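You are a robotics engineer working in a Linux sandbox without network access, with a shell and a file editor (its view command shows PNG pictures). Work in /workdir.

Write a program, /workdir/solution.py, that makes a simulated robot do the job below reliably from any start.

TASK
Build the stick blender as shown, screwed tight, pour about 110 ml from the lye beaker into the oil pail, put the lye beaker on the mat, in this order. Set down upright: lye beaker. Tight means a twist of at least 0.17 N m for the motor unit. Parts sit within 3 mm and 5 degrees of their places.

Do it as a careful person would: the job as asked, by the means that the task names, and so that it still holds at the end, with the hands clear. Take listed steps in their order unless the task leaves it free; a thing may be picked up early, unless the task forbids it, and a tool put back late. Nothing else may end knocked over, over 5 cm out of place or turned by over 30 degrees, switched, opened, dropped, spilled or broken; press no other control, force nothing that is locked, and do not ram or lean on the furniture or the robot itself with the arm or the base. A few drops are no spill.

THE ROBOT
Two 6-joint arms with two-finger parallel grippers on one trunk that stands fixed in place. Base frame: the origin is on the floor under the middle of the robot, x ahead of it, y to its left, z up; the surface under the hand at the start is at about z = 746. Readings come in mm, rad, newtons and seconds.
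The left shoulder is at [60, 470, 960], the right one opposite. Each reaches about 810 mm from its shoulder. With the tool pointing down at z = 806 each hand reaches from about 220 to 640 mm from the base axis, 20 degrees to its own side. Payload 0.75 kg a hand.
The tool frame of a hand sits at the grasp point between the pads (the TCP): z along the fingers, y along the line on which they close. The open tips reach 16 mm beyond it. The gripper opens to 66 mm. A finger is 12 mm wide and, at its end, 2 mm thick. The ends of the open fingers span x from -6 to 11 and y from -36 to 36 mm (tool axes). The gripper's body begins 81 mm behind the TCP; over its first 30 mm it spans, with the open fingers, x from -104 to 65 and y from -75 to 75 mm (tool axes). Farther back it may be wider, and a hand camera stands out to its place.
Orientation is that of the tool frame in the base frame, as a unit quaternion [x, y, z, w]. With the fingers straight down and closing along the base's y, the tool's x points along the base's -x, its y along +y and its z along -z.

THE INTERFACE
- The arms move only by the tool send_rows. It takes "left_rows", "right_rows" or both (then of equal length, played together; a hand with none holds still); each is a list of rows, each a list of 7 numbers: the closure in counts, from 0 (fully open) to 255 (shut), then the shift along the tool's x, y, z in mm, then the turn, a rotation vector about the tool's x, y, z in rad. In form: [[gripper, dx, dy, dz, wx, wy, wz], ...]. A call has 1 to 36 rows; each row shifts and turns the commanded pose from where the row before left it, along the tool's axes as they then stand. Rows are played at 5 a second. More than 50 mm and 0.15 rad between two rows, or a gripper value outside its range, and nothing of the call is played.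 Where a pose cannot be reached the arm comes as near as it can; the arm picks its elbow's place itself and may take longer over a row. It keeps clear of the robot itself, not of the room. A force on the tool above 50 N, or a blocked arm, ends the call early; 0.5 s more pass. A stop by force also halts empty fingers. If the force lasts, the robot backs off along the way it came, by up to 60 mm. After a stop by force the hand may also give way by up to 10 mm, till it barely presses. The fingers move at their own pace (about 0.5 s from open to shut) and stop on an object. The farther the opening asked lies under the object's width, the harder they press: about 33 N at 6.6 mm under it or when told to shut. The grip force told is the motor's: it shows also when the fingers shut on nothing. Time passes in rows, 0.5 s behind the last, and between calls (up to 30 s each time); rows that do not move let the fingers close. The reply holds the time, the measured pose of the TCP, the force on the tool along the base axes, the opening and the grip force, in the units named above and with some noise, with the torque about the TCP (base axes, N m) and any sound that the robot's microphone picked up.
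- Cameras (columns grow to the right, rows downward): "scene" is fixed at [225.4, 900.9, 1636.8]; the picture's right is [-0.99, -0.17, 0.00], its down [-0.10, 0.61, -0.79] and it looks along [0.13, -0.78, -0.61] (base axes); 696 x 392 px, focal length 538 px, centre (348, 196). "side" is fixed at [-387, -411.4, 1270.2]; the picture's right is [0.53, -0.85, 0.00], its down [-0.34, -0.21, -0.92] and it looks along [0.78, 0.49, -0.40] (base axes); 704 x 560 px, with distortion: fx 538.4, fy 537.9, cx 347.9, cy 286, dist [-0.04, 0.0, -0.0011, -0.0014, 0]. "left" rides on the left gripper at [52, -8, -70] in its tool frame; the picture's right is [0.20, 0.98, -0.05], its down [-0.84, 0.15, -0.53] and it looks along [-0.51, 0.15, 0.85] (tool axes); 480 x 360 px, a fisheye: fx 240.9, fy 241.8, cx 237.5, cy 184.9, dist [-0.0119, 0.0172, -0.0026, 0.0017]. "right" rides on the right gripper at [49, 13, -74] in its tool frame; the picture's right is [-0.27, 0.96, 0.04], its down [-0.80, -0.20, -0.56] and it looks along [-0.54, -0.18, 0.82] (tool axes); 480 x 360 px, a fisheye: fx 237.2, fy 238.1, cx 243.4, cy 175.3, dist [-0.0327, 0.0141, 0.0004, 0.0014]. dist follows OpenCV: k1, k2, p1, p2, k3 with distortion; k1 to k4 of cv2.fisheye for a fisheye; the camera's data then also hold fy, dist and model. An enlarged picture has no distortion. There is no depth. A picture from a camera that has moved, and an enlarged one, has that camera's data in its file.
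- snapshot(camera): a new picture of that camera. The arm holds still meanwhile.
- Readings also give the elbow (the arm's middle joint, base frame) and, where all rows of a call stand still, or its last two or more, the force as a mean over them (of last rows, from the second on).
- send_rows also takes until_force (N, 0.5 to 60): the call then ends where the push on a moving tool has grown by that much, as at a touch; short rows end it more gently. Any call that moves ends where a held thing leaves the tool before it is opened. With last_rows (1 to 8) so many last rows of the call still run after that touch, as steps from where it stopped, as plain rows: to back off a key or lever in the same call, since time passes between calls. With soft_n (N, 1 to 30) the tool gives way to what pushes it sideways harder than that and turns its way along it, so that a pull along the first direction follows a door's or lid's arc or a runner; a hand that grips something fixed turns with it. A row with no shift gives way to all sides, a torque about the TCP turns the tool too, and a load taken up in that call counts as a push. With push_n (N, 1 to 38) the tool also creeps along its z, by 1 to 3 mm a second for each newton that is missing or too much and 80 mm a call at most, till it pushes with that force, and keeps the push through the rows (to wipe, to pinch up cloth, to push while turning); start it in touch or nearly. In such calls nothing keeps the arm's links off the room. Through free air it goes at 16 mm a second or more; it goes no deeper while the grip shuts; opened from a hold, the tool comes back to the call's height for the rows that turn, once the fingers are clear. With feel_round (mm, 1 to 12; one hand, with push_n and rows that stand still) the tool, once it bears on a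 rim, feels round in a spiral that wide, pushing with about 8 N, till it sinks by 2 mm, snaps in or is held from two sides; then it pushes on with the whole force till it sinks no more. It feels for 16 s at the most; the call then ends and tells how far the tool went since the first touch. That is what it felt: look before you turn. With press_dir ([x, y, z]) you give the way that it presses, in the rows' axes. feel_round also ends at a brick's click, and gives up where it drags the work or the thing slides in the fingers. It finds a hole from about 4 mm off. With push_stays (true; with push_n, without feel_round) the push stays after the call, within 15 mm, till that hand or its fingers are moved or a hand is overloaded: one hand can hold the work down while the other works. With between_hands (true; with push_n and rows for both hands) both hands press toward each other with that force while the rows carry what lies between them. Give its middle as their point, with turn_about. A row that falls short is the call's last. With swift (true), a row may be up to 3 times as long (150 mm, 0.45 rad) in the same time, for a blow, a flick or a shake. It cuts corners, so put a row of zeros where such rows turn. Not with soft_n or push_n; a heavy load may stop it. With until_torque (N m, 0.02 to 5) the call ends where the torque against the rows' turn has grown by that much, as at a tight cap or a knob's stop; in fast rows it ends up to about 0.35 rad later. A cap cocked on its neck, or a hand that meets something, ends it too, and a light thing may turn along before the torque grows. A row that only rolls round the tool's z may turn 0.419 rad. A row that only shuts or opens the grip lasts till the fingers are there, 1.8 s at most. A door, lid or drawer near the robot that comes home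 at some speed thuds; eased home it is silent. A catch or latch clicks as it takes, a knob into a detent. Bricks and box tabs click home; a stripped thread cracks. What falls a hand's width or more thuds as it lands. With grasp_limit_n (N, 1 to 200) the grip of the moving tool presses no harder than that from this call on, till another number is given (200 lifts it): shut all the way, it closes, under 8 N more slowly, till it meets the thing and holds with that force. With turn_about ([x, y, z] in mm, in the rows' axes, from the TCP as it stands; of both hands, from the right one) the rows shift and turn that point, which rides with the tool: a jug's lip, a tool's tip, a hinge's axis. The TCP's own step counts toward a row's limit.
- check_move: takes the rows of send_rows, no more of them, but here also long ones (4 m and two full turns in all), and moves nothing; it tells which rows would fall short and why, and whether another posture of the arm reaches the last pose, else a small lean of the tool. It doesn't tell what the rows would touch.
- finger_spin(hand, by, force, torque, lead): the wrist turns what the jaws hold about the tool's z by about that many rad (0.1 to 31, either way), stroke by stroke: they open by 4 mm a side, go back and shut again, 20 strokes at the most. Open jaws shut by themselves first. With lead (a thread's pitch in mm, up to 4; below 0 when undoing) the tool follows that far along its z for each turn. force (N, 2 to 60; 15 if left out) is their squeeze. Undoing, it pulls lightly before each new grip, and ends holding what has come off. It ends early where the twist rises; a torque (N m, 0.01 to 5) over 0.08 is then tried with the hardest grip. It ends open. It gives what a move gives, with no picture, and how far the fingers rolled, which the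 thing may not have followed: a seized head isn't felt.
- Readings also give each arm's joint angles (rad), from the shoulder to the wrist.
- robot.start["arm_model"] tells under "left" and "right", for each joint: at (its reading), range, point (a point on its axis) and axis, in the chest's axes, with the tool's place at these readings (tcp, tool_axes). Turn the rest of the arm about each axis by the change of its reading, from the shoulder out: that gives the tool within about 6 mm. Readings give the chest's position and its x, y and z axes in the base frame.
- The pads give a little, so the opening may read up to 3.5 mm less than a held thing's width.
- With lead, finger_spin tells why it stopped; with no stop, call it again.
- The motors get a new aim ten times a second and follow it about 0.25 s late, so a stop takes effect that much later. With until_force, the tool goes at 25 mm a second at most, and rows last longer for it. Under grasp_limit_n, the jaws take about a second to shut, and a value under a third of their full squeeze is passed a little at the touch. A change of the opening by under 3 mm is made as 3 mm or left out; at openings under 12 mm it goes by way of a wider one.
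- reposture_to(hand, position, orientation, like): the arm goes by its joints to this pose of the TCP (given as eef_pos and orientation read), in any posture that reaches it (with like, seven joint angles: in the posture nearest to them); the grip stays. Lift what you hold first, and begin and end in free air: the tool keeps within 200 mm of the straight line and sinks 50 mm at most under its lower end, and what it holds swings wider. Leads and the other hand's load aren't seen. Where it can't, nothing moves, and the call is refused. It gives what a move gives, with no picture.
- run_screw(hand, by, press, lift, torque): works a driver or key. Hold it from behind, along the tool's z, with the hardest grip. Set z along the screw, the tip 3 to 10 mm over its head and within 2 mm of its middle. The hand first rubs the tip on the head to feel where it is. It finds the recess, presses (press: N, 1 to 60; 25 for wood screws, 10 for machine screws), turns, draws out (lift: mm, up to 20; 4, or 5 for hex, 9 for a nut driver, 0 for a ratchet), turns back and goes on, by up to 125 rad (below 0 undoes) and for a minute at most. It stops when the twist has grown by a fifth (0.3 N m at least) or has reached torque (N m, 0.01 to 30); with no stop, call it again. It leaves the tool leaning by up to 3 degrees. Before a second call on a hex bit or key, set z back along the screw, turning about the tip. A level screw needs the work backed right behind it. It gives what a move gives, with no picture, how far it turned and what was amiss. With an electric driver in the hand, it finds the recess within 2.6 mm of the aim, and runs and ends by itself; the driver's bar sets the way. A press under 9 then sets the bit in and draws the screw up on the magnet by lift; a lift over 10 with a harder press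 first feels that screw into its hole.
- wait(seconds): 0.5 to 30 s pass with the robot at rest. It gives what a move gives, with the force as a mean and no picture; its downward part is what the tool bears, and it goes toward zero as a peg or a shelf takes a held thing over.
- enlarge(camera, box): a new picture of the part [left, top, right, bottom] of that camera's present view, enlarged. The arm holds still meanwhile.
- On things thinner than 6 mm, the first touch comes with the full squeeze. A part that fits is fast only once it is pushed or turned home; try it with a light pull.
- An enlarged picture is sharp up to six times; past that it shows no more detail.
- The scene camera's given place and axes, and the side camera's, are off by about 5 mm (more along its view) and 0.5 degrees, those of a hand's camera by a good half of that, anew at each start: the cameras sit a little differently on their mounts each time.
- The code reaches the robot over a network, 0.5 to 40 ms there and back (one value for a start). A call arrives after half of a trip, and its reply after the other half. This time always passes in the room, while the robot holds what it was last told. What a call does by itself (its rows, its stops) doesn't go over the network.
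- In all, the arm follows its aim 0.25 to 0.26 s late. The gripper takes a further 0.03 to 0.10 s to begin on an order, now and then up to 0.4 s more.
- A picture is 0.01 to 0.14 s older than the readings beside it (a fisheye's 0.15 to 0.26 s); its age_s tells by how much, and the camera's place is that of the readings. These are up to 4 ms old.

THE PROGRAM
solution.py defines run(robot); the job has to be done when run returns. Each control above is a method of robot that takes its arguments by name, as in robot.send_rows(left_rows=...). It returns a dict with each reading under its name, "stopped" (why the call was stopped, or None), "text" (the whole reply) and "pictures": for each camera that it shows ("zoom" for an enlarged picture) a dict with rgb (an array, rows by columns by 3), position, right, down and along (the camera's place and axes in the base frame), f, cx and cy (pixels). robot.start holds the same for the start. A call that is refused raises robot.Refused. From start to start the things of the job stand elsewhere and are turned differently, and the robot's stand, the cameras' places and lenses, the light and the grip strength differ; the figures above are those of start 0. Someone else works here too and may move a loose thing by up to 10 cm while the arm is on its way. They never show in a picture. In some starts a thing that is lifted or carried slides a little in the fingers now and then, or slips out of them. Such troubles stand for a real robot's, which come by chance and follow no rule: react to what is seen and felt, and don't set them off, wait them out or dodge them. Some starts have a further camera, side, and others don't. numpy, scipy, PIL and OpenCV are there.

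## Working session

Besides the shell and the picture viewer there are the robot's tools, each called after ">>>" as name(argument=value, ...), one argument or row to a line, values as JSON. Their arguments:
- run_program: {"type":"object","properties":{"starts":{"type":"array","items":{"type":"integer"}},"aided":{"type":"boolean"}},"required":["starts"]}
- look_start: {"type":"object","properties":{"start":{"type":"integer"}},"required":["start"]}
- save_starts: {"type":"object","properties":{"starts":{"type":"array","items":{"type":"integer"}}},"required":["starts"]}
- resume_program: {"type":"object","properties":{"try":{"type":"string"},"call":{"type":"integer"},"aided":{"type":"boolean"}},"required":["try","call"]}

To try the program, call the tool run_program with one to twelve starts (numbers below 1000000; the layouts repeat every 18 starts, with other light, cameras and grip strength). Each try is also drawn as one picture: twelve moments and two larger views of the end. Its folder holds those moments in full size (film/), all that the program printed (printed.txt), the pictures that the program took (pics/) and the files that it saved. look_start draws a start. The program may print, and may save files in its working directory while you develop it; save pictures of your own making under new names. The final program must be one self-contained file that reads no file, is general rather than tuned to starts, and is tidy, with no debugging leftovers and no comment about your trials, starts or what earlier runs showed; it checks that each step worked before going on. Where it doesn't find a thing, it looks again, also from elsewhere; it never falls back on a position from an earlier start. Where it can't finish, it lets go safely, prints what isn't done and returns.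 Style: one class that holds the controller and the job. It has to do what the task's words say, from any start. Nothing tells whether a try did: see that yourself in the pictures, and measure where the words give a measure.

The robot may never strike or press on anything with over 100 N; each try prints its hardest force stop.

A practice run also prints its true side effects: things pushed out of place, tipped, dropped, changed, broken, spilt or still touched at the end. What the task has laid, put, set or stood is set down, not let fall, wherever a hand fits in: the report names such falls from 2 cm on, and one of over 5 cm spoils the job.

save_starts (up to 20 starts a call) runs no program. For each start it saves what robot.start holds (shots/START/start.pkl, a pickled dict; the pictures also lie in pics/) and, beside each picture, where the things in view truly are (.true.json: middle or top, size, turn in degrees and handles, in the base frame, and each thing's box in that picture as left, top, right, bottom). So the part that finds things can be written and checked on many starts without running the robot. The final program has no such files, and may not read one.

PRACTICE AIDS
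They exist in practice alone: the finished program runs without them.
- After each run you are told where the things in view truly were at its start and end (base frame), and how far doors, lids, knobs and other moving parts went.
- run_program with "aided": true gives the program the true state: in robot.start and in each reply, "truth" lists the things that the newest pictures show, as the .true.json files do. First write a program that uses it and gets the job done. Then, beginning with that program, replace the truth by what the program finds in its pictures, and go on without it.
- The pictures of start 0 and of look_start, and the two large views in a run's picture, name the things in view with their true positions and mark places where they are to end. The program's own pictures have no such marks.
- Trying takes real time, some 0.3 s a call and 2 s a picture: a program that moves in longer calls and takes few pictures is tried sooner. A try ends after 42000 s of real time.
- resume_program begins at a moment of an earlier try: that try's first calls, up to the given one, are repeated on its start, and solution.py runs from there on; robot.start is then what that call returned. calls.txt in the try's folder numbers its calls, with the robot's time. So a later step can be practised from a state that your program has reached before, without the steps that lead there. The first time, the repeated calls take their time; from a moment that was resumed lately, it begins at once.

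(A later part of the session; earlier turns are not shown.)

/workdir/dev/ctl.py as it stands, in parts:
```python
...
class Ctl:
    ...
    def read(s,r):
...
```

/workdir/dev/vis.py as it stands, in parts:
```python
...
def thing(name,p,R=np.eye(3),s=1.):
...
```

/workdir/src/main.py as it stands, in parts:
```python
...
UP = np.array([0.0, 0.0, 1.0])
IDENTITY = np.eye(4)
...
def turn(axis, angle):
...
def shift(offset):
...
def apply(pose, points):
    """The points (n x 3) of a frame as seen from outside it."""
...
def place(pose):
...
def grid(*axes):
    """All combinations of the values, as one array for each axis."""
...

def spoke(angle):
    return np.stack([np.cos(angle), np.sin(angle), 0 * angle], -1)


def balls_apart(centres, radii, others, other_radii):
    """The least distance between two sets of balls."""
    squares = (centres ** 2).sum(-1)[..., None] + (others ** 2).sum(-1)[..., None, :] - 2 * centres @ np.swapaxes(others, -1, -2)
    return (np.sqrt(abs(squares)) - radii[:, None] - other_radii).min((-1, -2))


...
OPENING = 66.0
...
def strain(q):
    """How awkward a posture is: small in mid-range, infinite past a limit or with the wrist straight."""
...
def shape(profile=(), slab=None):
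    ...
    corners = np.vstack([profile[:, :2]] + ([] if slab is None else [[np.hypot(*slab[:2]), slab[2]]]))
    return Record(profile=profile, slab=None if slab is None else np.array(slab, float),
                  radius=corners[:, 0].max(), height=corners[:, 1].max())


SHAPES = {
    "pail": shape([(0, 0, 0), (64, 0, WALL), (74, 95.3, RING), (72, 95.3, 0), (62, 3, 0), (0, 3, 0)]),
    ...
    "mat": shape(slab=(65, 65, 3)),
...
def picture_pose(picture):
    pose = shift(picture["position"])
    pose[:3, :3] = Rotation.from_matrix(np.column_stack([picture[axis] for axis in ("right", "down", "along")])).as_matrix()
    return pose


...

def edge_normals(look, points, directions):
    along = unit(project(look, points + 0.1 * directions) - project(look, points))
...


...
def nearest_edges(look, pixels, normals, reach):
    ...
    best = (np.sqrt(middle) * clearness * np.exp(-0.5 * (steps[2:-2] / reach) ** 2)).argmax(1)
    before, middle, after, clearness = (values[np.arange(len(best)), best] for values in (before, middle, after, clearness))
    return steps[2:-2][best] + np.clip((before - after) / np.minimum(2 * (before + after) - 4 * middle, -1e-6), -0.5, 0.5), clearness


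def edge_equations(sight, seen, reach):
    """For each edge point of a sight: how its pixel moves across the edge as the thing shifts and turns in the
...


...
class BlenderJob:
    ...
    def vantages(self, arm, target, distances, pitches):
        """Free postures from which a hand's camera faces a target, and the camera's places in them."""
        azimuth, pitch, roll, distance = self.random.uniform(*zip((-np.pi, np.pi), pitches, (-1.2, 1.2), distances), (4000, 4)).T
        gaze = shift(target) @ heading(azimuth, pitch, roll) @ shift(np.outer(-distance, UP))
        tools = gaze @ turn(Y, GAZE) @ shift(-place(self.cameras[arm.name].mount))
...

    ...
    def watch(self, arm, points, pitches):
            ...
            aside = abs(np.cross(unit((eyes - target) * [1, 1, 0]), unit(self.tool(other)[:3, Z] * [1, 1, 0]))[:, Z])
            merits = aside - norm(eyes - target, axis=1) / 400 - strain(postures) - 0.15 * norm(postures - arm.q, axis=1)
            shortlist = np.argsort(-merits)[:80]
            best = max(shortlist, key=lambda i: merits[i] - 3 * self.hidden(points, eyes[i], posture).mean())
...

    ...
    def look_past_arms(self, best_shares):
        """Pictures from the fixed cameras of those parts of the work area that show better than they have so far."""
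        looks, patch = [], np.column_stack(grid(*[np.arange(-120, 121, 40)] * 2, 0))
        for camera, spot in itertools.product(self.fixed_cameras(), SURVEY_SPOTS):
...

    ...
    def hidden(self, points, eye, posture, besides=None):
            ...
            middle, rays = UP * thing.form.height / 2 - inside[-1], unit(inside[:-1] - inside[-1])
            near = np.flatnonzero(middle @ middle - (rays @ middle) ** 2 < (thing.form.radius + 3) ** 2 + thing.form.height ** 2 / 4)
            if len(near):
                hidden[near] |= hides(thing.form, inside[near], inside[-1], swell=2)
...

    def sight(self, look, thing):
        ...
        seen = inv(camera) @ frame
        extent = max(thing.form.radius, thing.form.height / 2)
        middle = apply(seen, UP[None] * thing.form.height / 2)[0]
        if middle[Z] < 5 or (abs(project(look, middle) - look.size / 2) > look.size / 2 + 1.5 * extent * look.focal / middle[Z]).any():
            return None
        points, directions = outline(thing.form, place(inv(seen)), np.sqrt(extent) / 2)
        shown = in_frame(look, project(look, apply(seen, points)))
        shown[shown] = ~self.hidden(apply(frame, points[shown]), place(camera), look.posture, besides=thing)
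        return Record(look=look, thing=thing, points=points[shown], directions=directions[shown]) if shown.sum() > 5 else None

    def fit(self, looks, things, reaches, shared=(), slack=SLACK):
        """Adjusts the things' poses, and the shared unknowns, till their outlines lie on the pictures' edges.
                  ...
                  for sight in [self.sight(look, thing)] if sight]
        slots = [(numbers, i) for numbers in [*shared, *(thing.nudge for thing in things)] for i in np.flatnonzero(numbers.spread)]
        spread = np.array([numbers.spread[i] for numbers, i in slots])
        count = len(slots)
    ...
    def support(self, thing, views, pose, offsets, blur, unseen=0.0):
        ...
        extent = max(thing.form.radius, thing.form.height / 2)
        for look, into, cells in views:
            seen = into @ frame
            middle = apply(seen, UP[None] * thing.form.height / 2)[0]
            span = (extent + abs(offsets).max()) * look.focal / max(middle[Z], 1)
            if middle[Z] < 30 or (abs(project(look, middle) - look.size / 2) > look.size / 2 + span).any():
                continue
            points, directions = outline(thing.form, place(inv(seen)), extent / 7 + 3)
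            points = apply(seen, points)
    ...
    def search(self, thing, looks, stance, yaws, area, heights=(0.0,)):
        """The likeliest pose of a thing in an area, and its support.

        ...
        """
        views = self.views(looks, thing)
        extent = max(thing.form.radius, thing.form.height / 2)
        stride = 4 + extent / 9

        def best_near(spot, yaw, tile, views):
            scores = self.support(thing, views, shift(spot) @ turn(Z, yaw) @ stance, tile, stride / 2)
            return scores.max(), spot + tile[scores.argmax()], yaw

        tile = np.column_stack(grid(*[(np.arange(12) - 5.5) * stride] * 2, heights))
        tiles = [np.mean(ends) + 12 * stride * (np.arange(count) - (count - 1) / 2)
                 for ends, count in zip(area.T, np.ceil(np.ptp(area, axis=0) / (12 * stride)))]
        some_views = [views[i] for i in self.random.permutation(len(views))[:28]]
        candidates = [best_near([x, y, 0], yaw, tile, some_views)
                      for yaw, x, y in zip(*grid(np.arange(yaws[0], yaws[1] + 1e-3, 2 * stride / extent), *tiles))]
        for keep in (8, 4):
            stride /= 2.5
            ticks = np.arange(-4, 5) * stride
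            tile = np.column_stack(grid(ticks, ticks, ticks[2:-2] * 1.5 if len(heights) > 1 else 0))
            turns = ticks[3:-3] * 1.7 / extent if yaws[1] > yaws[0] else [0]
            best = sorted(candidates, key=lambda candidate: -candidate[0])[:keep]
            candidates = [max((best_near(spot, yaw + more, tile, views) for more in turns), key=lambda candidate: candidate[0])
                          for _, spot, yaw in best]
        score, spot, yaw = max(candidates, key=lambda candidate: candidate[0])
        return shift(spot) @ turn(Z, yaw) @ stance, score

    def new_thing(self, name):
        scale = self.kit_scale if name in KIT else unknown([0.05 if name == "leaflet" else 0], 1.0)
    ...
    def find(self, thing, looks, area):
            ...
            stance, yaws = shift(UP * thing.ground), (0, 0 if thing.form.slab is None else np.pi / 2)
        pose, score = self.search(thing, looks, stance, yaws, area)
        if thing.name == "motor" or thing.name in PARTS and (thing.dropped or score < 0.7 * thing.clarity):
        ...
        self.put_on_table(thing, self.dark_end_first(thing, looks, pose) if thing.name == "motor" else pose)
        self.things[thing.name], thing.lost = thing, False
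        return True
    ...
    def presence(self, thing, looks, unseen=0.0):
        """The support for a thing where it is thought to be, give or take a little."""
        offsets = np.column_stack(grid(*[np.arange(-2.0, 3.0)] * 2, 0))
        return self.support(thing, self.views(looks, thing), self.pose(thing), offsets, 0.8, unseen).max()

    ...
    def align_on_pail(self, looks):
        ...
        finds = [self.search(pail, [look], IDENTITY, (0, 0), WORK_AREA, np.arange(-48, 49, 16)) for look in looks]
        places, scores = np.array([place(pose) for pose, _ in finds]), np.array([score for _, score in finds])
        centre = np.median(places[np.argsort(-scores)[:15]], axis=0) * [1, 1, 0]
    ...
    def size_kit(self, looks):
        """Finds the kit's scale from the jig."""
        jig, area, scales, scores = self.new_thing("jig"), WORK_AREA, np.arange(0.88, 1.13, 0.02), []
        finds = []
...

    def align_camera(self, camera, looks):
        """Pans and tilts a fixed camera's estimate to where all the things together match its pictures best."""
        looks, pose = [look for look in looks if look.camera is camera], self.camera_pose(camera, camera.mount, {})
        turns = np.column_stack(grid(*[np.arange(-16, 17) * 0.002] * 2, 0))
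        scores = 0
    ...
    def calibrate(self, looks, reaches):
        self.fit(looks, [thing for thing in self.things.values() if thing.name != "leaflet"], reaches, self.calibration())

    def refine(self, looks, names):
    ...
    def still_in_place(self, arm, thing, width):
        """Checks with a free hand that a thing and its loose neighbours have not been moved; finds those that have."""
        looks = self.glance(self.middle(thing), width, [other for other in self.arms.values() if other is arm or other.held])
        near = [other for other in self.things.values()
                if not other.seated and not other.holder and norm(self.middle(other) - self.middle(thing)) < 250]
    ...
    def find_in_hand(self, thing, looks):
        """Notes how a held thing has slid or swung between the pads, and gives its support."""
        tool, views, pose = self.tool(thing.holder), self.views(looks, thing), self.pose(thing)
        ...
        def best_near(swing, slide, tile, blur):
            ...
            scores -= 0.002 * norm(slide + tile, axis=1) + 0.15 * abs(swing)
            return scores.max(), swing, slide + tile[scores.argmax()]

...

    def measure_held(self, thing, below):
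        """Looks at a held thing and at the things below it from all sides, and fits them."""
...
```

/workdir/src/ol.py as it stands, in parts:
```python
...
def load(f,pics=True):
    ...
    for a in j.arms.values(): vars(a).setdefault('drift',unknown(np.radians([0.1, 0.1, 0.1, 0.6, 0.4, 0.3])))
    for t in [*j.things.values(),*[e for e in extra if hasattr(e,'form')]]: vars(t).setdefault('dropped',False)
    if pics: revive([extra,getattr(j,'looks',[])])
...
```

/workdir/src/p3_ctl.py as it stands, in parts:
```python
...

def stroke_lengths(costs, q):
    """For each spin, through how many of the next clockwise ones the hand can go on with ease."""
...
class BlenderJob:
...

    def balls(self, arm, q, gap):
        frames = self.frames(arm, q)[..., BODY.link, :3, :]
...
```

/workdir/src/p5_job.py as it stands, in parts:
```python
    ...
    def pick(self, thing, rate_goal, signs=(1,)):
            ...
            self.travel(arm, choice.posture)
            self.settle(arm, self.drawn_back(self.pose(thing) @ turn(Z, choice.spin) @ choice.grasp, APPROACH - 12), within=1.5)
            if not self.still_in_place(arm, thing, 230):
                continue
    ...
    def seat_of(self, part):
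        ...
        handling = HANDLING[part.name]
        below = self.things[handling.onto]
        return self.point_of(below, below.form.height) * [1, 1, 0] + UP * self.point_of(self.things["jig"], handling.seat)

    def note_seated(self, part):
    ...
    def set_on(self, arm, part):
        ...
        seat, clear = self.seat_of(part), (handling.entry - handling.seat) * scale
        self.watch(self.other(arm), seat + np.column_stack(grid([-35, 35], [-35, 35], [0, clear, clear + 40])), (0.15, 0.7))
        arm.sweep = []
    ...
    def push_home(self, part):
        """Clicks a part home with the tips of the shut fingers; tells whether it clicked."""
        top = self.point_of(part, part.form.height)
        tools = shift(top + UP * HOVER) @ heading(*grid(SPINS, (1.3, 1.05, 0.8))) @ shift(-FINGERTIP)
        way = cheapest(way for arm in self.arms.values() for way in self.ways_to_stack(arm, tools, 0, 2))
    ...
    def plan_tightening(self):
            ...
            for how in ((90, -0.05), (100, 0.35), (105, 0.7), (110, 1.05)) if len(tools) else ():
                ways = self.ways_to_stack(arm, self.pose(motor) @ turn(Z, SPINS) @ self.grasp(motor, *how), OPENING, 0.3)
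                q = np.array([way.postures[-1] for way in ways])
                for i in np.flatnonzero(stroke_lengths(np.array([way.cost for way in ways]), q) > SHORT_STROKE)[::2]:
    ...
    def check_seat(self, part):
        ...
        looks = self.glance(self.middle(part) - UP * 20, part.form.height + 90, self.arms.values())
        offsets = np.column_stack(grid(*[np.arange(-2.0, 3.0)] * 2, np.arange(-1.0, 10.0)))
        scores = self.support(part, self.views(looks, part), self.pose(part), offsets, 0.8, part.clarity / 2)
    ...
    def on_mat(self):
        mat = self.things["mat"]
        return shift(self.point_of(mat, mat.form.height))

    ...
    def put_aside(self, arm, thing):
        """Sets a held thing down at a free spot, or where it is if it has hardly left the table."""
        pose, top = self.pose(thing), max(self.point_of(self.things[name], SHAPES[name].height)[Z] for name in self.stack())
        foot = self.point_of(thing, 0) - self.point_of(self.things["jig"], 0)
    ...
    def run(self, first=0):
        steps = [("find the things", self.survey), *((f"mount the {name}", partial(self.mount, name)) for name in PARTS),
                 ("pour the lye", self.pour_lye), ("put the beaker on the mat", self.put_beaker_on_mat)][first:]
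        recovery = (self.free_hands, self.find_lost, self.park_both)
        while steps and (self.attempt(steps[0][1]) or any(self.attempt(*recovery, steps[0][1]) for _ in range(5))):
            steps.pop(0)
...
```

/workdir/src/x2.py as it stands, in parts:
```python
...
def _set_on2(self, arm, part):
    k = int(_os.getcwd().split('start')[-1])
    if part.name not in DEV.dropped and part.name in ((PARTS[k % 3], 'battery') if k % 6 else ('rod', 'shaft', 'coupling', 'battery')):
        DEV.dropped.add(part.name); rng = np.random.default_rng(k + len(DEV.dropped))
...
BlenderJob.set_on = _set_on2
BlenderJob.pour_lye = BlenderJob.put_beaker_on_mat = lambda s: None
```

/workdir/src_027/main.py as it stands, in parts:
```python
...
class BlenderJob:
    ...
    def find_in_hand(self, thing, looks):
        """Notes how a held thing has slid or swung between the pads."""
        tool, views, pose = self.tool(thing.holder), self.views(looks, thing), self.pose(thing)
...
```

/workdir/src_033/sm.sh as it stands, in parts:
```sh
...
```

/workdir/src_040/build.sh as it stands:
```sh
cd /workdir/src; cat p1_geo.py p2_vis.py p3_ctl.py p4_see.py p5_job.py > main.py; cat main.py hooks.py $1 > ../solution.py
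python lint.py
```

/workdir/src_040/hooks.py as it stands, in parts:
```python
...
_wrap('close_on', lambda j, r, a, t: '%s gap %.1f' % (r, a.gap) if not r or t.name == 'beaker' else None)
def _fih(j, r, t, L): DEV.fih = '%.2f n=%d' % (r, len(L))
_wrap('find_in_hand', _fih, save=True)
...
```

```bash
cd /workdir/src && python - <<'E'
from ed import *
rep('p1_geo.py','''    squares = (centres ** 2).sum(-1)[..., None] + (others ** 2).sum(-1)[..., None, :] - 2 * centres @ np.swapaxes(others, -1, -2)
''','''    products = centres @ np.swapaxes(others, -1, -2)
    squares = (centres ** 2).sum(-1)[..., None] + (others ** 2).sum(-1)[..., None, :] - 2 * products
''')
rep('p2_vis.py','''    pose[:3, :3] = Rotation.from_matrix(np.column_stack([picture[axis] for axis in ("right", "down", "along")])).as_matrix()
''','''    axes = np.column_stack([picture["right"], picture["down"], picture["along"]])
    pose[:3, :3] = Rotation.from_matrix(axes).as_matrix()
''')
between('p2_vis.py','''    before, middle, after, clearness = (values''','''def edge_equations''','''    before, middle, after, clearness = np.array([before, middle, after, clearness])[:, np.arange(len(best)), best]
    fraction = (before - after) / np.minimum(2 * (before + after) - 4 * middle, -1e-6)
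    return steps[2:-2][best] + np.clip(fraction, -0.5, 0.5), clearness


''')
rep('p2_vis.py','''    return Record(profile=profile, slab=None if slab is None else np.array(slab, float),
                  radius=corners[:, 0].max(), height=corners[:, 1].max())''','''    radius, height = corners.max(0)
    return Record(profile=profile, slab=None if slab is None else np.array(slab, float),
                  radius=radius, height=height, extent=max(radius, height / 2))''')
rep('p2_vis.py','''def edge_normals(''','''def near_frame(look, point, reach):
    """Whether a picture shows anything within reach of a point that is given in the camera's frame."""
    span = reach * look.focal / max(point[Z], 1)
    return (abs(project(look, point) - look.size / 2) <= look.size / 2 + span).all()


def edge_normals(''')
rep('p4_see.py','''        azimuth, pitch, roll, distance = self.random.uniform(*zip((-np.pi, np.pi), pitches, (-1.2, 1.2), distances), (4000, 4)).T
''','''        low, high = zip((-np.pi, np.pi), pitches, (-1.2, 1.2), distances)
        azimuth, pitch, roll, distance = self.random.uniform(low, high, (4000, 4)).T
''')
rep('p4_see.py','''            merits = aside - norm(eyes - target, axis=1) / 400 - strain(postures) - 0.15 * norm(postures - arm.q, axis=1)
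''','''            efforts = strain(postures) + 0.15 * norm(postures - arm.q, axis=1)
            merits = aside - norm(eyes - target, axis=1) / 400 - efforts
''')
rep('p4_see.py','''            near = np.flatnonzero(middle @ middle - (rays @ middle) ** 2 < (thing.form.radius + 3) ** 2 + thing.form.height ** 2 / 4)
''','''            reach = np.hypot(thing.form.radius + 3, thing.form.height / 2)
            near = np.flatnonzero(middle @ middle - (rays @ middle) ** 2 < reach ** 2)
''')
between('p4_see.py','''        extent = max(thing.form.radius, thing.form.height / 2)
        middle = apply''','''    def fit(''','''        middle = apply(seen, UP[None] * thing.form.height / 2)[0]
        if middle[Z] < 5 or not near_frame(look, middle, 1.5 * thing.form.extent):
            return None
        points, directions = outline(thing.form, place(inv(seen)), np.sqrt(thing.form.extent) / 2)
        shown = in_frame(look, project(look, apply(seen, points)))
        shown[shown] = ~self.hidden(apply(frame, points[shown]), place(camera), look.posture, besides=thing)
        return Record(look=look, points=points[shown], directions=directions[shown]) if shown.sum() > 5 else None

''')
rep('p4_see.py','''        slots = [(numbers, i) for numbers in [*shared, *(thing.nudge for thing in things)] for i in np.flatnonzero(numbers.spread)]
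''','''        unknowns = [*shared, *(thing.nudge for thing in things)]
        slots = [(numbers, i) for numbers in unknowns for i in np.flatnonzero(numbers.spread)]
''')
rep('p4_see.py','''        extent = max(thing.form.radius, thing.form.height / 2)
        for look, into, cells in views:''','''        for look, into, cells in views:''')
rep('p4_see.py','''            span = (extent + abs(offsets).max()) * look.focal / max(middle[Z], 1)
            if middle[Z] < 30 or (abs(project(look, middle) - look.size / 2) > look.size / 2 + span).any():
                continue
            points, directions = outline(thing.form, place(inv(seen)), extent / 7 + 3)''','''            if middle[Z] < 30 or not near_frame(look, middle, thing.form.extent + abs(offsets).max()):
                continue
            points, directions = outline(thing.form, place(inv(seen)), thing.form.extent / 7 + 3)''')
rep('p4_see.py','''        views = self.views(looks, thing)
        extent = max(thing.form.radius, thing.form.height / 2)
''','''        views, extent = self.views(looks, thing), thing.form.extent
''')
between('p4_see.py','''        def best_near(spot, yaw, tile, views):''','''    def new_thing(''','''        def best_near(spot, yaw, tile, views):
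            pose = shift(spot) @ turn(Z, yaw) @ stance
            scores = self.support(thing, views, pose, tile, stride / 2)
            offset = tile[scores.argmax()]
            return Record(score=scores.max(), spot=spot + offset, yaw=yaw, pose=shift(offset) @ pose)

        tile = lattice((np.arange(12) - 5.5) * stride, heights)
        tiles = [np.mean(ends) + 12 * stride * (np.arange(count) - (count - 1) / 2)
                 for ends, count in zip(area.T, np.ceil(np.ptp(area, axis=0) / (12 * stride)))]
        some_views = [views[i] for i in self.random.permutation(len(views))[:28]]
        finds = [best_near([x, y, 0], yaw, tile, some_views)
                 for yaw, x, y in zip(*grid(np.arange(yaws[0], yaws[1] + 1e-3, 2 * stride / extent), *tiles))]
        for keep in (8, 4):
            stride /= 2.5
            ticks = np.arange(-4, 5) * stride
            tile = lattice(ticks, ticks[2:-2] * 1.5 if len(heights) > 1 else 0)
            turns = ticks[3:-3] * 1.7 / extent if yaws[1] > yaws[0] else [0]
            finds = [ranked(best_near(find.spot, find.yaw + more, tile, views) for more in turns)[0]
                     for find in ranked(finds)[:keep]]
        return ranked(finds)[0]

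''')
rep('p4_see.py','"""The likeliest pose of a thing in an area, and its support.','"""The likeliest pose of a thing in an area, with its support as the score.')
rep('p1_geo.py','''def spoke(angle):''','''def lattice(ticks, heights=0.0):
    """The points that have one of the ticks as x and as y, and one of the heights."""
    return np.column_stack(grid(ticks, ticks, heights))


def spoke(angle):''')
rep('p3_ctl.py','''def stroke_lengths(''','''def ranked(finds):
    return sorted(finds, key=lambda find: -find.score)


def stroke_lengths(''')
between('p4_see.py','''        pose, score = self.search(thing, looks, stance, yaws, area)''','''        self.things[thing.name], thing.lost = thing, False''','''        best = self.search(thing, looks, stance, yaws, area)
        if thing.name == "motor" or thing.name in PARTS and (thing.dropped or best.score < 0.7 * thing.clarity):
            toppled = [self.search(thing, looks, lying_stance(thing.form, thing.scale.value), (0, 2 * np.pi), area)]
            if thing.name != "rod":
                toppled.append(self.search(thing, looks, end_for_end(thing.form, thing.scale.value), (0, 0), area))
            if ranked(toppled)[0].score > best.score * (1.05 if thing.dropped else 1.5):
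                best = ranked(toppled)[0]
        if best.score < 0.5 * thing.clarity:
            return False
        self.put_on_table(thing, self.dark_end_first(thing, looks, best.pose) if thing.name == "motor" else best.pose)
''')
rep('p4_see.py','''        looks, patch = [], np.column_stack(grid(*[np.arange(-120, 121, 40)] * 2, 0))''','''        looks, patch = [], lattice(np.arange(-120, 121, 40))''')
rep('p4_see.py','''        offsets = np.column_stack(grid(*[np.arange(-2.0, 3.0)] * 2, 0))
''','''        offsets = lattice(np.arange(-2, 3))
''')
rep('p4_see.py','''        places, scores = np.array([place(pose) for pose, _ in finds]), np.array([score for _, score in finds])''','''        places, scores = np.array([place(find.pose) for find in finds]), np.array([find.score for find in finds])''')
between('p4_see.py','''        jig, area, scales, scores = ''','''    def align_camera(''','''        jig, scales, finds, scores = self.new_thing("jig"), np.arange(0.88, 1.13, 0.02), [], []
        for scale in scales[3:-1:3]:
            self.kit_scale.value[0] = scale
            finds.append(self.search(jig, looks, IDENTITY, (0, np.pi / 2), WORK_AREA))
        views = self.views(looks, jig)
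        for scale in scales:
            self.kit_scale.value[0] = scale
            scores.append(self.support(jig, views, ranked(finds)[0].pose, lattice(np.arange(-5, 6)), 0.8).max())
        self.kit_scale.value[0] = scales[np.argmax(scores)]

''')
rep('p4_see.py','''np.column_stack(grid(*[np.arange(-16, 17) * 0.002] * 2, 0))''','''lattice(np.arange(-16, 17) * 0.002)''')
rep('p4_see.py','''        self.fit(looks, [thing for thing in self.things.values() if thing.name != "leaflet"], reaches, self.calibration())
''','''        things = [thing for thing in self.things.values() if thing.name != "leaflet"]
        self.fit(looks, things, reaches, self.calibration())
''')
rep('p4_see.py','''        looks = self.glance(self.middle(thing), width, [other for other in self.arms.values() if other is arm or other.held])
''','''        arms = [other for other in self.arms.values() if other is arm or other.held]
        looks = self.glance(self.middle(thing), width, arms)
''')
between('p4_see.py','''            return scores.max(), swing, slide + tile[scores.argmax()]''','''    def measure_held(''','''            slide = slide + tile[scores.argmax()]
            return Record(score=scores.max(), swing=swing, slide=slide, pose=swung @ shift(slide))

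        coarse = np.column_stack(grid(np.arange(-10, 11, 2), 0, np.arange(-24, 25, 2)))
        fine = np.column_stack(grid(np.arange(-3, 4), np.arange(-2, 3), np.arange(-3, 4))) * 0.8
        finds = ranked(best_near(swing, 0, coarse, 1.3) for swing in np.arange(-10, 11) * 0.035)
        finds = ranked(best_near(find.swing + more, find.slide, fine, 0.6)
                       for find in [*finds[:3], Record(swing=0, slide=0)] for more in np.arange(-2, 3) * 0.012)
        self.put(thing, inv(tool) @ finds[0].pose, HELD, thing.holder)

''')
rep('p4_see.py','''has slid or swung between the pads, and gives its support."""''','''has slid or swung between the pads."""''')
rep('p5_job.py','''            self.settle(arm, self.drawn_back(self.pose(thing) @ turn(Z, choice.spin) @ choice.grasp, APPROACH - 12), within=1.5)
''','''            tool = self.pose(thing) @ turn(Z, choice.spin) @ choice.grasp
            self.settle(arm, self.drawn_back(tool, APPROACH - 12), within=1.5)
''')
rep('p5_job.py','''        below = self.things[handling.onto]
        return self.point_of(below, below.form.height) * [1, 1, 0] + UP * self.point_of(self.things["jig"], handling.seat)
''','''        return np.append(self.top(self.things[handling.onto])[:2], self.point_of(self.things["jig"], handling.seat)[Z])
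''')
rep('p3_ctl.py','''    def balls(self, arm, q, gap):''','''    def top(self, thing):
        return self.point_of(thing, thing.form.height)

    def balls(self, arm, q, gap):''')
rep('p5_job.py','''        self.watch(self.other(arm), seat + np.column_stack(grid([-35, 35], [-35, 35], [0, clear, clear + 40])), (0.15, 0.7))''','''        self.watch(self.other(arm), seat + lattice([-35, 35], [0, clear, clear + 40]), (0.15, 0.7))''')
rep('p5_job.py','''                ways = self.ways_to_stack(arm, self.pose(motor) @ turn(Z, SPINS) @ self.grasp(motor, *how), OPENING, 0.3)
''','''                spun = self.pose(motor) @ turn(Z, SPINS) @ self.grasp(motor, *how)
                ways = self.ways_to_stack(arm, spun, OPENING, 0.3)
''')
rep('p5_job.py','''        pose, top = self.pose(thing), max(self.point_of(self.things[name], SHAPES[name].height)[Z] for name in self.stack())''','''        pose, top = self.pose(thing), max(self.top(self.things[name])[Z] for name in self.stack())''')
rep('p5_job.py','''        top = self.point_of(part, part.form.height)
        tools = shift(top + UP * HOVER)''','''        tools = shift(self.top(part) + UP * HOVER)''')
rep('p5_job.py','''        mat = self.things["mat"]
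        return shift(self.point_of(mat, mat.form.height))''','''        return shift(self.top(self.things["mat"]))''')
rep('p5_job.py','''np.column_stack(grid(*[np.arange(-2.0, 3.0)] * 2, np.arange(-1.0, 10.0)))''','''lattice(np.arange(-2, 3), np.arange(-1.0, 10.0))''')
rep('p5_job.py','''        steps = [("find the things", self.survey), *((f"mount the {name}", partial(self.mount, name)) for name in PARTS),
                 ("pour the lye", self.pour_lye), ("put the beaker on the mat", self.put_beaker_on_mat)][first:]''','''        steps = [("find the things", self.survey),
                 *((f"mount the {name}", partial(self.mount, name)) for name in PARTS),
                 ("pour the lye", self.pour_lye),
                 ("put the beaker on the mat", self.put_beaker_on_mat)][first:]''')
rep('hooks.py',"DEV.fih = '%.2f n=%d' % (r, len(L))","DEV.fih = 'n=%d' % len(L)")
rep('ol.py',"vars(t).setdefault('dropped',False)","vars(t).setdefault('dropped',False); t.form=SHAPES[t.name]")
E
cat > x3.py <<'E'
_init = BlenderJob.__init__
def _init2(self, robot):
    _init(self, robot)
    if int(_os.getcwd().split('start')[-1]) % 3: del self.cameras['side']
BlenderJob.__init__ = _init2
E
sh build.sh x3.py; awk 'length>120' main.py; grep -n "for self\.\|column_stack(grid" main.py | cut -c1-140
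```

```text
LINT undefined {'thing', 'self'}
LINT unused {'profile'}
83:    return np.column_stack(grid(ticks, ticks, heights))
1041:        pixels = np.column_stack(grid(rows, columns)[::-1])
1288:        coarse = np.column_stack(grid(np.arange(-10, 11, 2), 0, np.arange(-24, 25, 2)))
1289:        fine = np.column_stack(grid(np.arange(-3, 4), np.arange(-2, 3), np.arange(-3, 4))) * 0.8
1374:        for self.margin in margins:
1471:        spots = np.column_stack(grid(np.arange(290, 600, 50), np.arange(-400, 520, 50), 0))
1483:        for self.margin in MARGINS:
1783:        ways = np.column_stack(grid(SPINS[::2], np.radians([-110, -90, -70, -50, 50, 70, 90, 110]), (0, 25)))
```

```bash
cd /workdir/src && python - <<'E'
import symtable
src=open('main.py').read()
def walk(t):
    for s in t.get_symbols():
        if s.is_global() and s.get_name() in('self','thing'): print(t.get_name(),t.get_lineno(),s.get_name())
    [walk(c) for c in t.get_children()]
walk(symtable.symtable(src,'m','exec'))
E
python --version
```

```text
top 627 self
top 627 thing
Python 3.13.15
```

```bash
cd /workdir/src && sed -i 's/def top(self/def top_of(self/; s/self\.top(/self.top_of(/g' p?_*.py && python - <<'E'
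from ed import *
rep('p5_job.py','''        for self.margin in margins:
''','''        for margin in margins:
            self.margin = margin
''')
rep('p5_job.py','''        for self.margin in MARGINS:
''','''        for margin in MARGINS:
            self.margin = margin
''')
E
cat x3.py > x4.py; python - <<'E'
s=open('/workdir/src/x2.py').read().replace("BlenderJob.pour_lye = BlenderJob.put_beaker_on_mat = lambda s: None\n","").replace("((PARTS[k % 3], 'battery') if k % 6 else ('rod', 'shaft', 'coupling', 'battery'))","(('battery',) if k % 6 == 3 else ())")
open('/workdir/src/x4.py','a').write(s)
E
sh build.sh x4.py;  awk 'length>120' main.py
```

```text
LINT unused {'profile'}
        return np.append(self.top_of(self.things[handling.onto])[:2], self.point_of(self.things["jig"], handling.seat)[Z])
```

>>> run_program(
  starts=[77,78,79,80,81,82,83,84,85,86,87,88],
  aided=true,
)

```text
start 77: the program ran to its end; ended at 845 s after 609 calls; force stops 0; side effects: none; picture: runs/042_start77/film.png
truly, at the start (base frame, mm): beater rod middle [547.0, 163.0, 819.0], turned 12.0 degrees; blender shaft middle [377.0, 418.0, 816.0], turned 173.0 degrees; drive coupling middle [287.0, 57.0, 753.0], turned -41.0 degrees; motor unit middle [352.0, 179.0, 771.0], turned 25.0 degrees; battery pack middle [435.0, 297.0, 768.0], turned 42.0 degrees; lye beaker middle [378.0, -345.0, 790.0], turned 168.0 degrees; oil pail middle [521.0, -45.0, 790.0], turned -96.0 degrees; mat top [541.0, -260.0, 746.0], turned -76.0 degrees
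truly, at the end (base frame, mm): beater rod middle [439.0, 76.0, 844.0], turned 120.0 degrees; blender shaft middle [439.0, 76.0, 833.0], turned -128.0 degrees; drive coupling middle [439.0, 76.0, 921.0], turned 14.0 degrees; motor unit middle [439.0, 76.0, 959.0], turned 107.0 degrees; battery pack middle [439.0, 76.0, 1039.0], turned 177.0 degrees; lye beaker middle [546.0, -260.0, 793.0], turned -170.0 degrees; oil pail middle [521.0, -45.0, 790.0], turned -96.0 degrees; mat top [541.0, -260.0, 746.0], turned -76.0 degrees

start 78: the program ran to its end; ended at 888 s after 691 calls; force stops 0; side effects: none; picture: runs/042_start78/film.png
truly, at the start (base frame, mm): beater rod middle [221.0, 93.0, 812.0], turned -22.0 degrees; blender shaft middle [301.0, 182.0, 808.0], turned 154.0 degrees; drive coupling middle [522.0, -27.0, 746.0], turned 136.0 degrees; motor unit middle [382.0, 320.0, 764.0], turned -142.0 degrees; battery pack middle [254.0, 327.0, 761.0], turned -139.0 degrees; lye beaker middle [521.0, -154.0, 783.0], turned -22.0 degrees; oil pail middle [347.0, -193.0, 783.0], turned 109.0 degrees; mat top [459.0, -362.0, 739.0], turned -87.0 degrees
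truly, at the end (base frame, mm): beater rod middle [421.0, -13.0, 837.0], turned -92.0 degrees; blender shaft middle [420.0, -13.0, 825.0], turned -167.0 degrees; drive coupling middle [421.0, -13.0, 913.0], turned 84.0 degrees; motor unit middle [420.0, -13.0, 951.0], turned 99.0 degrees; battery pack middle [420.0, -13.0, 1030.0], turned -89.0 degrees; lye beaker middle [458.0, -360.0, 786.0], turned -22.0 degrees; oil pail middle [347.0, -193.0, 783.0], turned 109.0 degrees; mat top [459.0, -362.0, 739.0], turned -87.0 degrees

start 79: the program ran to its end; ended at 945 s after 719 calls; force stops 0; side effects: none; picture: runs/042_start79/film.png
truly, at the start (base frame, mm): beater rod middle [285.0, 263.0, 807.0], turned 43.0 degrees; blender shaft middle [498.0, 362.0, 804.0], turned 1.0 degrees; drive coupling middle [389.0, 90.0, 747.0], turned 75.0 degrees; motor unit middle [474.0, 96.0, 763.0], turned -47.0 degrees; battery pack middle [406.0, 253.0, 760.0], turned 118.0 degrees; lye beaker middle [343.0, -202.0, 785.0], turned 110.0 degrees; oil pail middle [275.0, -1.0, 785.0], turned -21.0 degrees; mat top [433.0, -373.0, 740.0], turned -92.0 degrees
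truly, at the end (base frame, mm): beater rod middle [425.0, -23.0, 830.0], turned 76.0 degrees; blender shaft middle [425.0, -24.0, 820.0], turned 133.0 degrees; drive coupling middle [425.0, -23.0, 902.0], turned 153.0 degrees; motor unit middle [425.0, -24.0, 936.0], turned -25.0 degrees; battery pack middle [425.0, -24.0, 1010.0], turned -162.0 degrees; lye beaker middle [434.0, -373.0, 788.0], turned 70.0 degrees; oil pail middle [275.0, -1.0, 785.0], turned -21.0 degrees; mat top [433.0, -373.0, 740.0], turned -92.0 degrees

start 80: the program ran to its end; ended at 822 s after 595 calls; force stops 0; side effects: none; picture: runs/042_start80/film.png
truly, at the start (base frame, mm): beater rod middle [270.0, 173.0, 824.0], turned 81.0 degrees; blender shaft middle [222.0, 299.0, 821.0], turned 151.0 degrees; drive coupling middle [345.0, 517.0, 758.0], turned 26.0 degrees; motor unit middle [321.0, 320.0, 776.0], turned 86.0 degrees; battery pack middle [478.0, 336.0, 773.0], turned -147.0 degrees; lye beaker middle [373.0, -148.0, 795.0], turned -110.0 degrees; oil pail middle [453.0, 34.0, 795.0], turned 20.0 degrees; mat top [521.0, -146.0, 750.0], turned -79.0 degrees
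truly, at the end (base frame, mm): beater rod middle [435.0, 194.0, 850.0], turned 121.0 degrees; blender shaft middle [435.0, 194.0, 838.0], turned -64.0 degrees; drive coupling middle [434.0, 194.0, 928.0], turned -20.0 degrees; motor unit middle [435.0, 194.0, 966.0], turned 110.0 degrees; battery pack middle [435.0, 194.0, 1047.0], turned -58.0 degrees; lye beaker middle [523.0, -144.0, 798.0], turned -141.0 degrees; oil pail middle [453.0, 34.0, 795.0], turned 20.0 degrees; mat top [521.0, -146.0, 750.0], turned -79.0 degrees

start 81: the program ran to its end; ended at 1015 s after 756 calls; force stops 0; side effects: none; picture: runs/042_start81/film.png
truly, at the start (base frame, mm): beater rod middle [340.0, 188.0, 810.0], turned -169.0 degrees; blender shaft middle [628.0, 298.0, 808.0], turned 31.0 degrees; drive coupling middle [519.0, 48.0, 751.0], turned 96.0 degrees; motor unit middle [403.0, 74.0, 767.0], turned -172.0 degrees; battery pack middle [349.0, -34.0, 764.0], turned 53.0 degrees; lye beaker middle [371.0, -383.0, 789.0], turned 128.0 degrees; oil pail middle [385.0, -212.0, 790.0], turned 67.0 degrees; mat top [477.0, -415.0, 745.0], turned -94.0 degrees
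truly, at the end (base frame, mm): beater rod middle [480.0, -64.0, 833.0], turned 82.0 degrees; blender shaft middle [480.0, -64.0, 823.0], turned -19.0 degrees; drive coupling middle [480.0, -64.0, 902.0], turned 137.0 degrees; motor unit middle [480.0, -64.0, 936.0], turned 172.0 degrees; battery pack middle [480.0, -64.0, 1008.0], turned 44.0 degrees; lye beaker middle [476.0, -413.0, 792.0], turned 138.0 degrees; oil pail middle [385.0, -212.0, 790.0], turned 67.0 degrees; mat top [477.0, -415.0, 745.0], turned -94.0 degrees

start 82: the program ran to its end; ended at 975 s after 731 calls; force stops 0; side effects: none; picture: runs/042_start82/film.png
truly, at the start (base frame, mm): beater rod middle [535.0, 19.0, 818.0], turned 11.0 degrees; blender shaft middle [348.0, 345.0, 815.0], turned -179.0 degrees; drive coupling middle [296.0, 68.0, 758.0], turned 47.0 degrees; motor unit middle [445.0, 463.0, 774.0], turned -63.0 degrees; battery pack middle [434.0, 187.0, 771.0], turned -54.0 degrees; lye beaker middle [298.0, -99.0, 796.0], turned 30.0 degrees; oil pail middle [478.0, -100.0, 796.0], turned -125.0 degrees; mat top [430.0, -313.0, 752.0], turned -94.0 degrees
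truly, at the end (base frame, mm): beater rod middle [436.0, 38.0, 840.0], turned -11.0 degrees; blender shaft middle [436.0, 38.0, 830.0], turned -130.0 degrees; drive coupling middle [436.0, 38.0, 910.0], turned 28.0 degrees; motor unit middle [436.0, 38.0, 944.0], turned -13.0 degrees; battery pack middle [436.0, 38.0, 1016.0], turned 11.0 degrees; lye beaker middle [430.0, -310.0, 799.0], turned 14.0 degrees; oil pail middle [478.0, -100.0, 796.0], turned -125.0 degrees; mat top [430.0, -313.0, 752.0], turned -94.0 degrees

start 83: the program ran to its end; ended at 851 s after 640 calls; force stops 0; side effects: none; picture: runs/042_start83/film.png
truly, at the start (base frame, mm): beater rod middle [504.0, 419.0, 816.0], turned 82.0 degrees; blender shaft middle [491.0, 278.0, 813.0], turned -104.0 degrees; drive coupling middle [295.0, 259.0, 754.0], turned 180.0 degrees; motor unit middle [400.0, 219.0, 771.0], turned 98.0 degrees; battery pack middle [642.0, 479.0, 768.0], turned 176.0 degrees; lye beaker middle [372.0, -131.0, 791.0], turned -179.0 degrees; oil pail middle [598.0, -34.0, 791.0], turned -172.0 degrees; mat top [567.0, -206.0, 747.0], turned -83.0 degrees
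truly, at the end (base frame, mm): beater rod middle [507.0, 139.0, 840.0], turned 162.0 degrees; blender shaft middle [507.0, 139.0, 829.0], turned -138.0 degrees; drive coupling middle [507.0, 139.0, 914.0], turned -177.0 degrees; motor unit middle [507.0, 139.0, 950.0], turned 153.0 degrees; battery pack middle [507.0, 139.0, 1026.0], turned -134.0 degrees; lye beaker middle [569.0, -205.0, 794.0], turned 141.0 degrees; oil pail middle [598.0, -34.0, 791.0], turned -172.0 degrees; mat top [567.0, -206.0, 747.0], turned -83.0 degrees

start 84: the program ran to its end; ended at 963 s after 777 calls; force stops 0; side effects: none; picture: runs/042_start84/film.png
truly, at the start (base frame, mm): beater rod middle [455.0, 211.0, 820.0], turned -151.0 degrees; blender shaft middle [365.0, 121.0, 817.0], turned -27.0 degrees; drive coupling middle [307.0, 42.0, 760.0], turned 15.0 degrees; motor unit middle [371.0, 300.0, 776.0], turned 166.0 degrees; battery pack middle [533.0, 170.0, 773.0], turned 161.0 degrees; lye beaker middle [605.0, -109.0, 798.0], turned -132.0 degrees; oil pail middle [388.0, -94.0, 798.0], turned -160.0 degrees; mat top [564.0, -322.0, 753.0], turned -83.0 degrees
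truly, at the end (base frame, mm): beater rod middle [502.0, 24.0, 843.0], turned -132.0 degrees; blender shaft middle [502.0, 23.0, 832.0], turned 41.0 degrees; drive coupling middle [502.0, 24.0, 913.0], turned 65.0 degrees; motor unit middle [502.0, 23.0, 947.0], turned -53.0 degrees; battery pack middle [502.0, 23.0, 1020.0], turned 141.0 degrees; lye beaker middle [566.0, -321.0, 801.0], turned -112.0 degrees; oil pail middle [388.0, -94.0, 798.0], turned -160.0 degrees; mat top [564.0, -322.0, 753.0], turned -83.0 degrees

start 85: the program ran to its end; ended at 1024 s after 774 calls; force stops 0; side effects: none; picture: runs/042_start85/film.png
truly, at the start (base frame, mm): beater rod middle [546.0, 289.0, 807.0], turned 113.0 degrees; blender shaft middle [454.0, 259.0, 804.0], turned -55.0 degrees; drive coupling middle [347.0, 21.0, 746.0], turned -26.0 degrees; motor unit middle [565.0, -9.0, 763.0], turned -103.0 degrees; battery pack middle [276.0, 49.0, 760.0], turned 70.0 degrees; lye beaker middle [286.0, -332.0, 784.0], turned -173.0 degrees; oil pail middle [380.0, -131.0, 784.0], turned -8.0 degrees; mat top [427.0, -317.0, 740.0], turned -95.0 degrees
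truly, at the end (base frame, mm): beater rod middle [436.0, 34.0, 830.0], turned 123.0 degrees; blender shaft middle [436.0, 34.0, 819.0], turned -15.0 degrees; drive coupling middle [436.0, 34.0, 901.0], turned -16.0 degrees; motor unit middle [436.0, 34.0, 935.0], turned 18.0 degrees; battery pack middle [436.0, 34.0, 1009.0], turned -170.0 degrees; lye beaker middle [428.0, -314.0, 787.0], turned 163.0 degrees; oil pail middle [380.0, -131.0, 784.0], turned -8.0 degrees; mat top [427.0, -317.0, 740.0], turned -95.0 degrees

start 86: the program ran to its end; ended at 621 s after 500 calls; force stops 0; side effects: none; picture: runs/042_start86/film.png
truly, at the start (base frame, mm): beater rod middle [270.0, 454.0, 816.0], turned 175.0 degrees; blender shaft middle [406.0, 525.0, 813.0], turned 83.0 degrees; drive coupling middle [331.0, 481.0, 757.0], turned -30.0 degrees; motor unit middle [297.0, 326.0, 773.0], turned -55.0 degrees; battery pack middle [411.0, 415.0, 770.0], turned 110.0 degrees; lye beaker middle [352.0, -39.0, 795.0], turned -94.0 degrees; oil pail middle [554.0, 76.0, 795.0], turned 6.0 degrees; mat top [567.0, -91.0, 750.0], turned -75.0 degrees
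truly, at the end (base frame, mm): beater rod middle [459.0, 242.0, 839.0], turned 166.0 degrees; blender shaft middle [459.0, 242.0, 829.0], turned -57.0 degrees; drive coupling middle [459.0, 242.0, 909.0], turned -71.0 degrees; motor unit middle [459.0, 242.0, 942.0], turned 61.0 degrees; battery pack middle [411.0, 415.0, 770.0], turned 110.0 degrees; lye beaker middle [352.0, -39.0, 795.0], turned -94.0 degrees; oil pail middle [554.0, 76.0, 795.0], turned 6.0 degrees; mat top [567.0, -91.0, 750.0], turned -75.0 degrees

start 87: the program ran to its end; ended at 1010 s after 781 calls; force stops 0; side effects: none; picture: runs/042_start87/film.png
truly, at the start (base frame, mm): beater rod middle [546.0, -11.0, 830.0], turned 59.0 degrees; blender shaft middle [323.0, 207.0, 827.0], turned 141.0 degrees; drive coupling middle [416.0, 262.0, 762.0], turned -117.0 degrees; motor unit middle [266.0, 44.0, 780.0], turned -90.0 degrees; battery pack middle [481.0, 192.0, 777.0], turned 88.0 degrees; lye beaker middle [242.0, -172.0, 799.0], turned 98.0 degrees; oil pail middle [384.0, -118.0, 799.0], turned -86.0 degrees; mat top [404.0, -324.0, 754.0], turned -100.0 degrees
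truly, at the end (base frame, mm): beater rod middle [445.0, 24.0, 856.0], turned 21.0 degrees; blender shaft middle [445.0, 25.0, 844.0], turned 130.0 degrees; drive coupling middle [446.0, 25.0, 936.0], turned 120.0 degrees; motor unit middle [445.0, 25.0, 975.0], turned 103.0 degrees; battery pack middle [445.0, 25.0, 1058.0], turned -34.0 degrees; lye beaker middle [404.0, -323.0, 802.0], turned 69.0 degrees; oil pail middle [384.0, -118.0, 799.0], turned -86.0 degrees; mat top [404.0, -324.0, 754.0], turned -100.0 degrees

start 88: the program ran to its end; ended at 836 s after 634 calls; force stops 0; side effects: none; picture: runs/042_start88/film.png
truly, at the start (base frame, mm): beater rod middle [316.0, 199.0, 816.0], turned -10.0 degrees; blender shaft middle [393.0, 161.0, 813.0], turned 2.0 degrees; drive coupling middle [369.0, 48.0, 751.0], turned -1.0 degrees; motor unit middle [563.0, 105.0, 769.0], turned -168.0 degrees; battery pack middle [340.0, -23.0, 766.0], turned 139.0 degrees; lye beaker middle [380.0, -250.0, 789.0], turned -158.0 degrees; oil pail middle [537.0, -255.0, 789.0], turned 119.0 degrees; mat top [496.0, -380.0, 744.0], turned -96.0 degrees
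truly, at the end (base frame, mm): beater rod middle [513.0, -30.0, 840.0], turned -48.0 degrees; blender shaft middle [513.0, -30.0, 829.0], turned 53.0 degrees; drive coupling middle [513.0, -29.0, 916.0], turned 62.0 degrees; motor unit middle [513.0, -30.0, 953.0], turned 86.0 degrees; battery pack middle [513.0, -30.0, 1031.0], turned -151.0 degrees; lye beaker middle [496.0, -379.0, 792.0], turned -168.0 degrees; oil pail middle [537.0, -255.0, 789.0], turned 119.0 degrees; mat top [496.0, -380.0, 744.0], turned -96.0 degrees
```

```bash
cd /workdir/src && W=70 N=16 sh sm.sh 042; python sc.py '042_*' | cut -c1-250
```

```text
== 77: 88 beaker 62.1 peak 0.14 020;274 click True 12 at [-0.6 0.5 0. ] ;303 !! send_rows stopped in row 7 (left hand): the held thing left the;303 trouble: the left arm was stopped: stopped in row 7 (left hand): t;303 at ['attempt', 'mount', 'pick', 'lift', 'line', 'follow', 'play'];318 find_again motor [357.9 173.6 28.2] tilt 90.0 [-0.6 -0.4 -0.2] til;459 screw 0.32 left ((5), 26.0) 069;522 click True 32 at [-0.3 -0.5 -1. ] ;571 pour tilt 84.7 (84.6) poured 120.4 fill 119.8;608 short;609 all done;
== 78: 98 beaker 61.7 peak 0.28 020;120 lift W 9.7 ;355 click True 30 at [0.1 0.3 -0.1] ;525 screw 0.32 left ((5), 26.0) 068;592 click True 27 at [-0.1 0.8 -0.9] ;650 pour tilt 85.0 (85.3) poured 112.6 fill 119.0;691 all done;
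== 79: 89 beaker 61.9 peak 0.27 020;281 click True 22 at [-0.5 0.4 -1.8] ;314 lift W 9.9 ;483 screw 0.19 left ((9), 26.0) 066;563 screw 0.45 right (3, 13.0) 069;634 click True 24 at [-1.1 1. -0.2] ;683 pour tilt 84.8 (84.8) poured 112.7 fill 119.4;719 all done;
== 80: 90 beaker 62.7 peak 0.21 020;281 click True 22 at [-0.3 -1.1 -0.2] ;445 screw 0.43 left ((9), 40.0) 062;508 click True 28 at [-2. 0.1 -1.2] ;558 pour tilt 84.2 (83.8) poured 105.6 fill 121.1;595 all done;
== 81: 96 beaker 59.8 peak 0.09 020;203 settle took 9;289 settle took 8;306 click True 21 at [0.2 0.2 0.4] ;338 lift W 9.7 ;445 screw 0.34 left ((7), 26.0) 060;543 trouble: INVERTED;554 find_again battery [341.3 198.1 22.5] tilt 180.0 [0.1 -0. -0.5] ti;661 click True 34 at [-1.2 1.9 -0.3] ;717 pour tilt 86.8 (86.9) poured 118.0 fill 114.9;756 all done;
== 82: 86 beaker 62.4 peak 0.26 020;278 click True 28 at [-1. -0.9 0.2] ;498 screw 0.16 left ((5), 26.0) 060;574 screw 0.92 right (3, 13.0) 063;645 click True 24 at [-0.3 -0.2 -0.7] ;694 pour tilt 84.4 (84.0) poured 107.1 fill 120.4;731 all done;
== 83: 86 beaker 62.4 peak 0.19 020;133 settle took 14;292 click True 23 at [-0.1 -0.5 0.2] ;489 screw 0.33 left ((4), 26.0) 060;554 click True 29 at [0.2 -0.2 -0.6] ;603 pour tilt 84.4 (84.3) poured 118.0 fill 120.4;640 all done;
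== 84: 93 beaker 62.1 peak 0.26 020;287 settle took 9;304 click True 22 at [0.1 -0.8 0.2] ;516 screw 0.12 left ((8), 26.0) 068;600 screw 0.58 right (3, 13.0) 071;681 click True 26 at [-2.5 0.7 -0.6] ;738 pour tilt 84.7 (84.2) poured 122.0 fill 119.8;777 all done;
== 85: 88 beaker 62.2 peak 0.13 020;283 click True 26 at [-0. 0.3 0.7] ;324 lift W 9.7 ;346 settle took 8;520 screw 0.09 right ((7), 26.0) 058;603 screw 0.42 right (3, 13.0) 061;665 settle took 10;684 click True 26 at [-1.1 1.3 0.7] ;737 pour tilt 84.6 (84.9) poured 113.9 fill 120.0;774 all done;
== 86: 88 beaker 63.0 peak 0.21 020;281 click True 32 at [-0.3 0.6 0.6] ;470 screw 0.12 left ((9), 40.0) 068;484 trouble: the motor is not fast;484 at ['attempt', 'mount'];487 trouble: the motor is not fast;487 at ['attempt', 'mount'];490 trouble: the motor is not fast;490 at ['attempt', 'mount'];493 trouble: the motor is not fast;493 at ['attempt', 'mount'];496 trouble: the motor is not fast;496 at ['attempt', 'mount'];499 trouble: the motor is not fast;499 at ['attempt', 'mount'];500 not done: mount the motor, mount the battery, pour the lye, put th;
== 87: 93 beaker 61.9 peak 0.21 020;298 click True 23 at [0.7 -0.1 1.1] ;463 screw 0.32 left ((9), 26.0) 064;554 trouble: INVERTED;565 find_again battery [542.8 300.6 25.9] tilt 180.0 [1.3 -2.3 0.1] ti;624 find_again battery [530.3 350. 29.1] tilt 90.0 [0.8 -1.7 0.9] tilt;684 click True 16 at [0. -0. -0.6] ;740 pour tilt 84.8 (84.8) poured 111.2 fill 119.4;781 all done;
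== 88: 87 beaker 62.2 peak 0.10 020;185 settle took 12;280 click True 19 at [-0.8 0.5 -1.3] ;309 lift W 9.8 ;332 settle took 10;477 screw 0.33 left ((3), 26.0) 064;545 click True 27 at [-0.1 1.5 -0.3] ;596 pour tilt 84.6 (84.6) poured 113.7 fill 120.0;634 all done;
42/77 340: 27 32 | rel 0 | 
42/78 370: 32 | rel 0 | 
42/79 340: 20 23 25 11 18 15 13 19 19 24 25 26 10 17 14 14 19 | rel 5 | 45@0
42/80 420: 21 43 | rel 0 | Traceback (most recent call last):
  File "/workdir/src/sc.py", line 5, in <module>
    i=[n for n in range(1,k) if abs(rel[n]-rel[k-1])<9][0]
      ~~~~~~~~~~~~~~~~~~~~~~~~~~~~~~~~~~~~~~~~~~~~~~~~~^^^
IndexError: list index out of range
```

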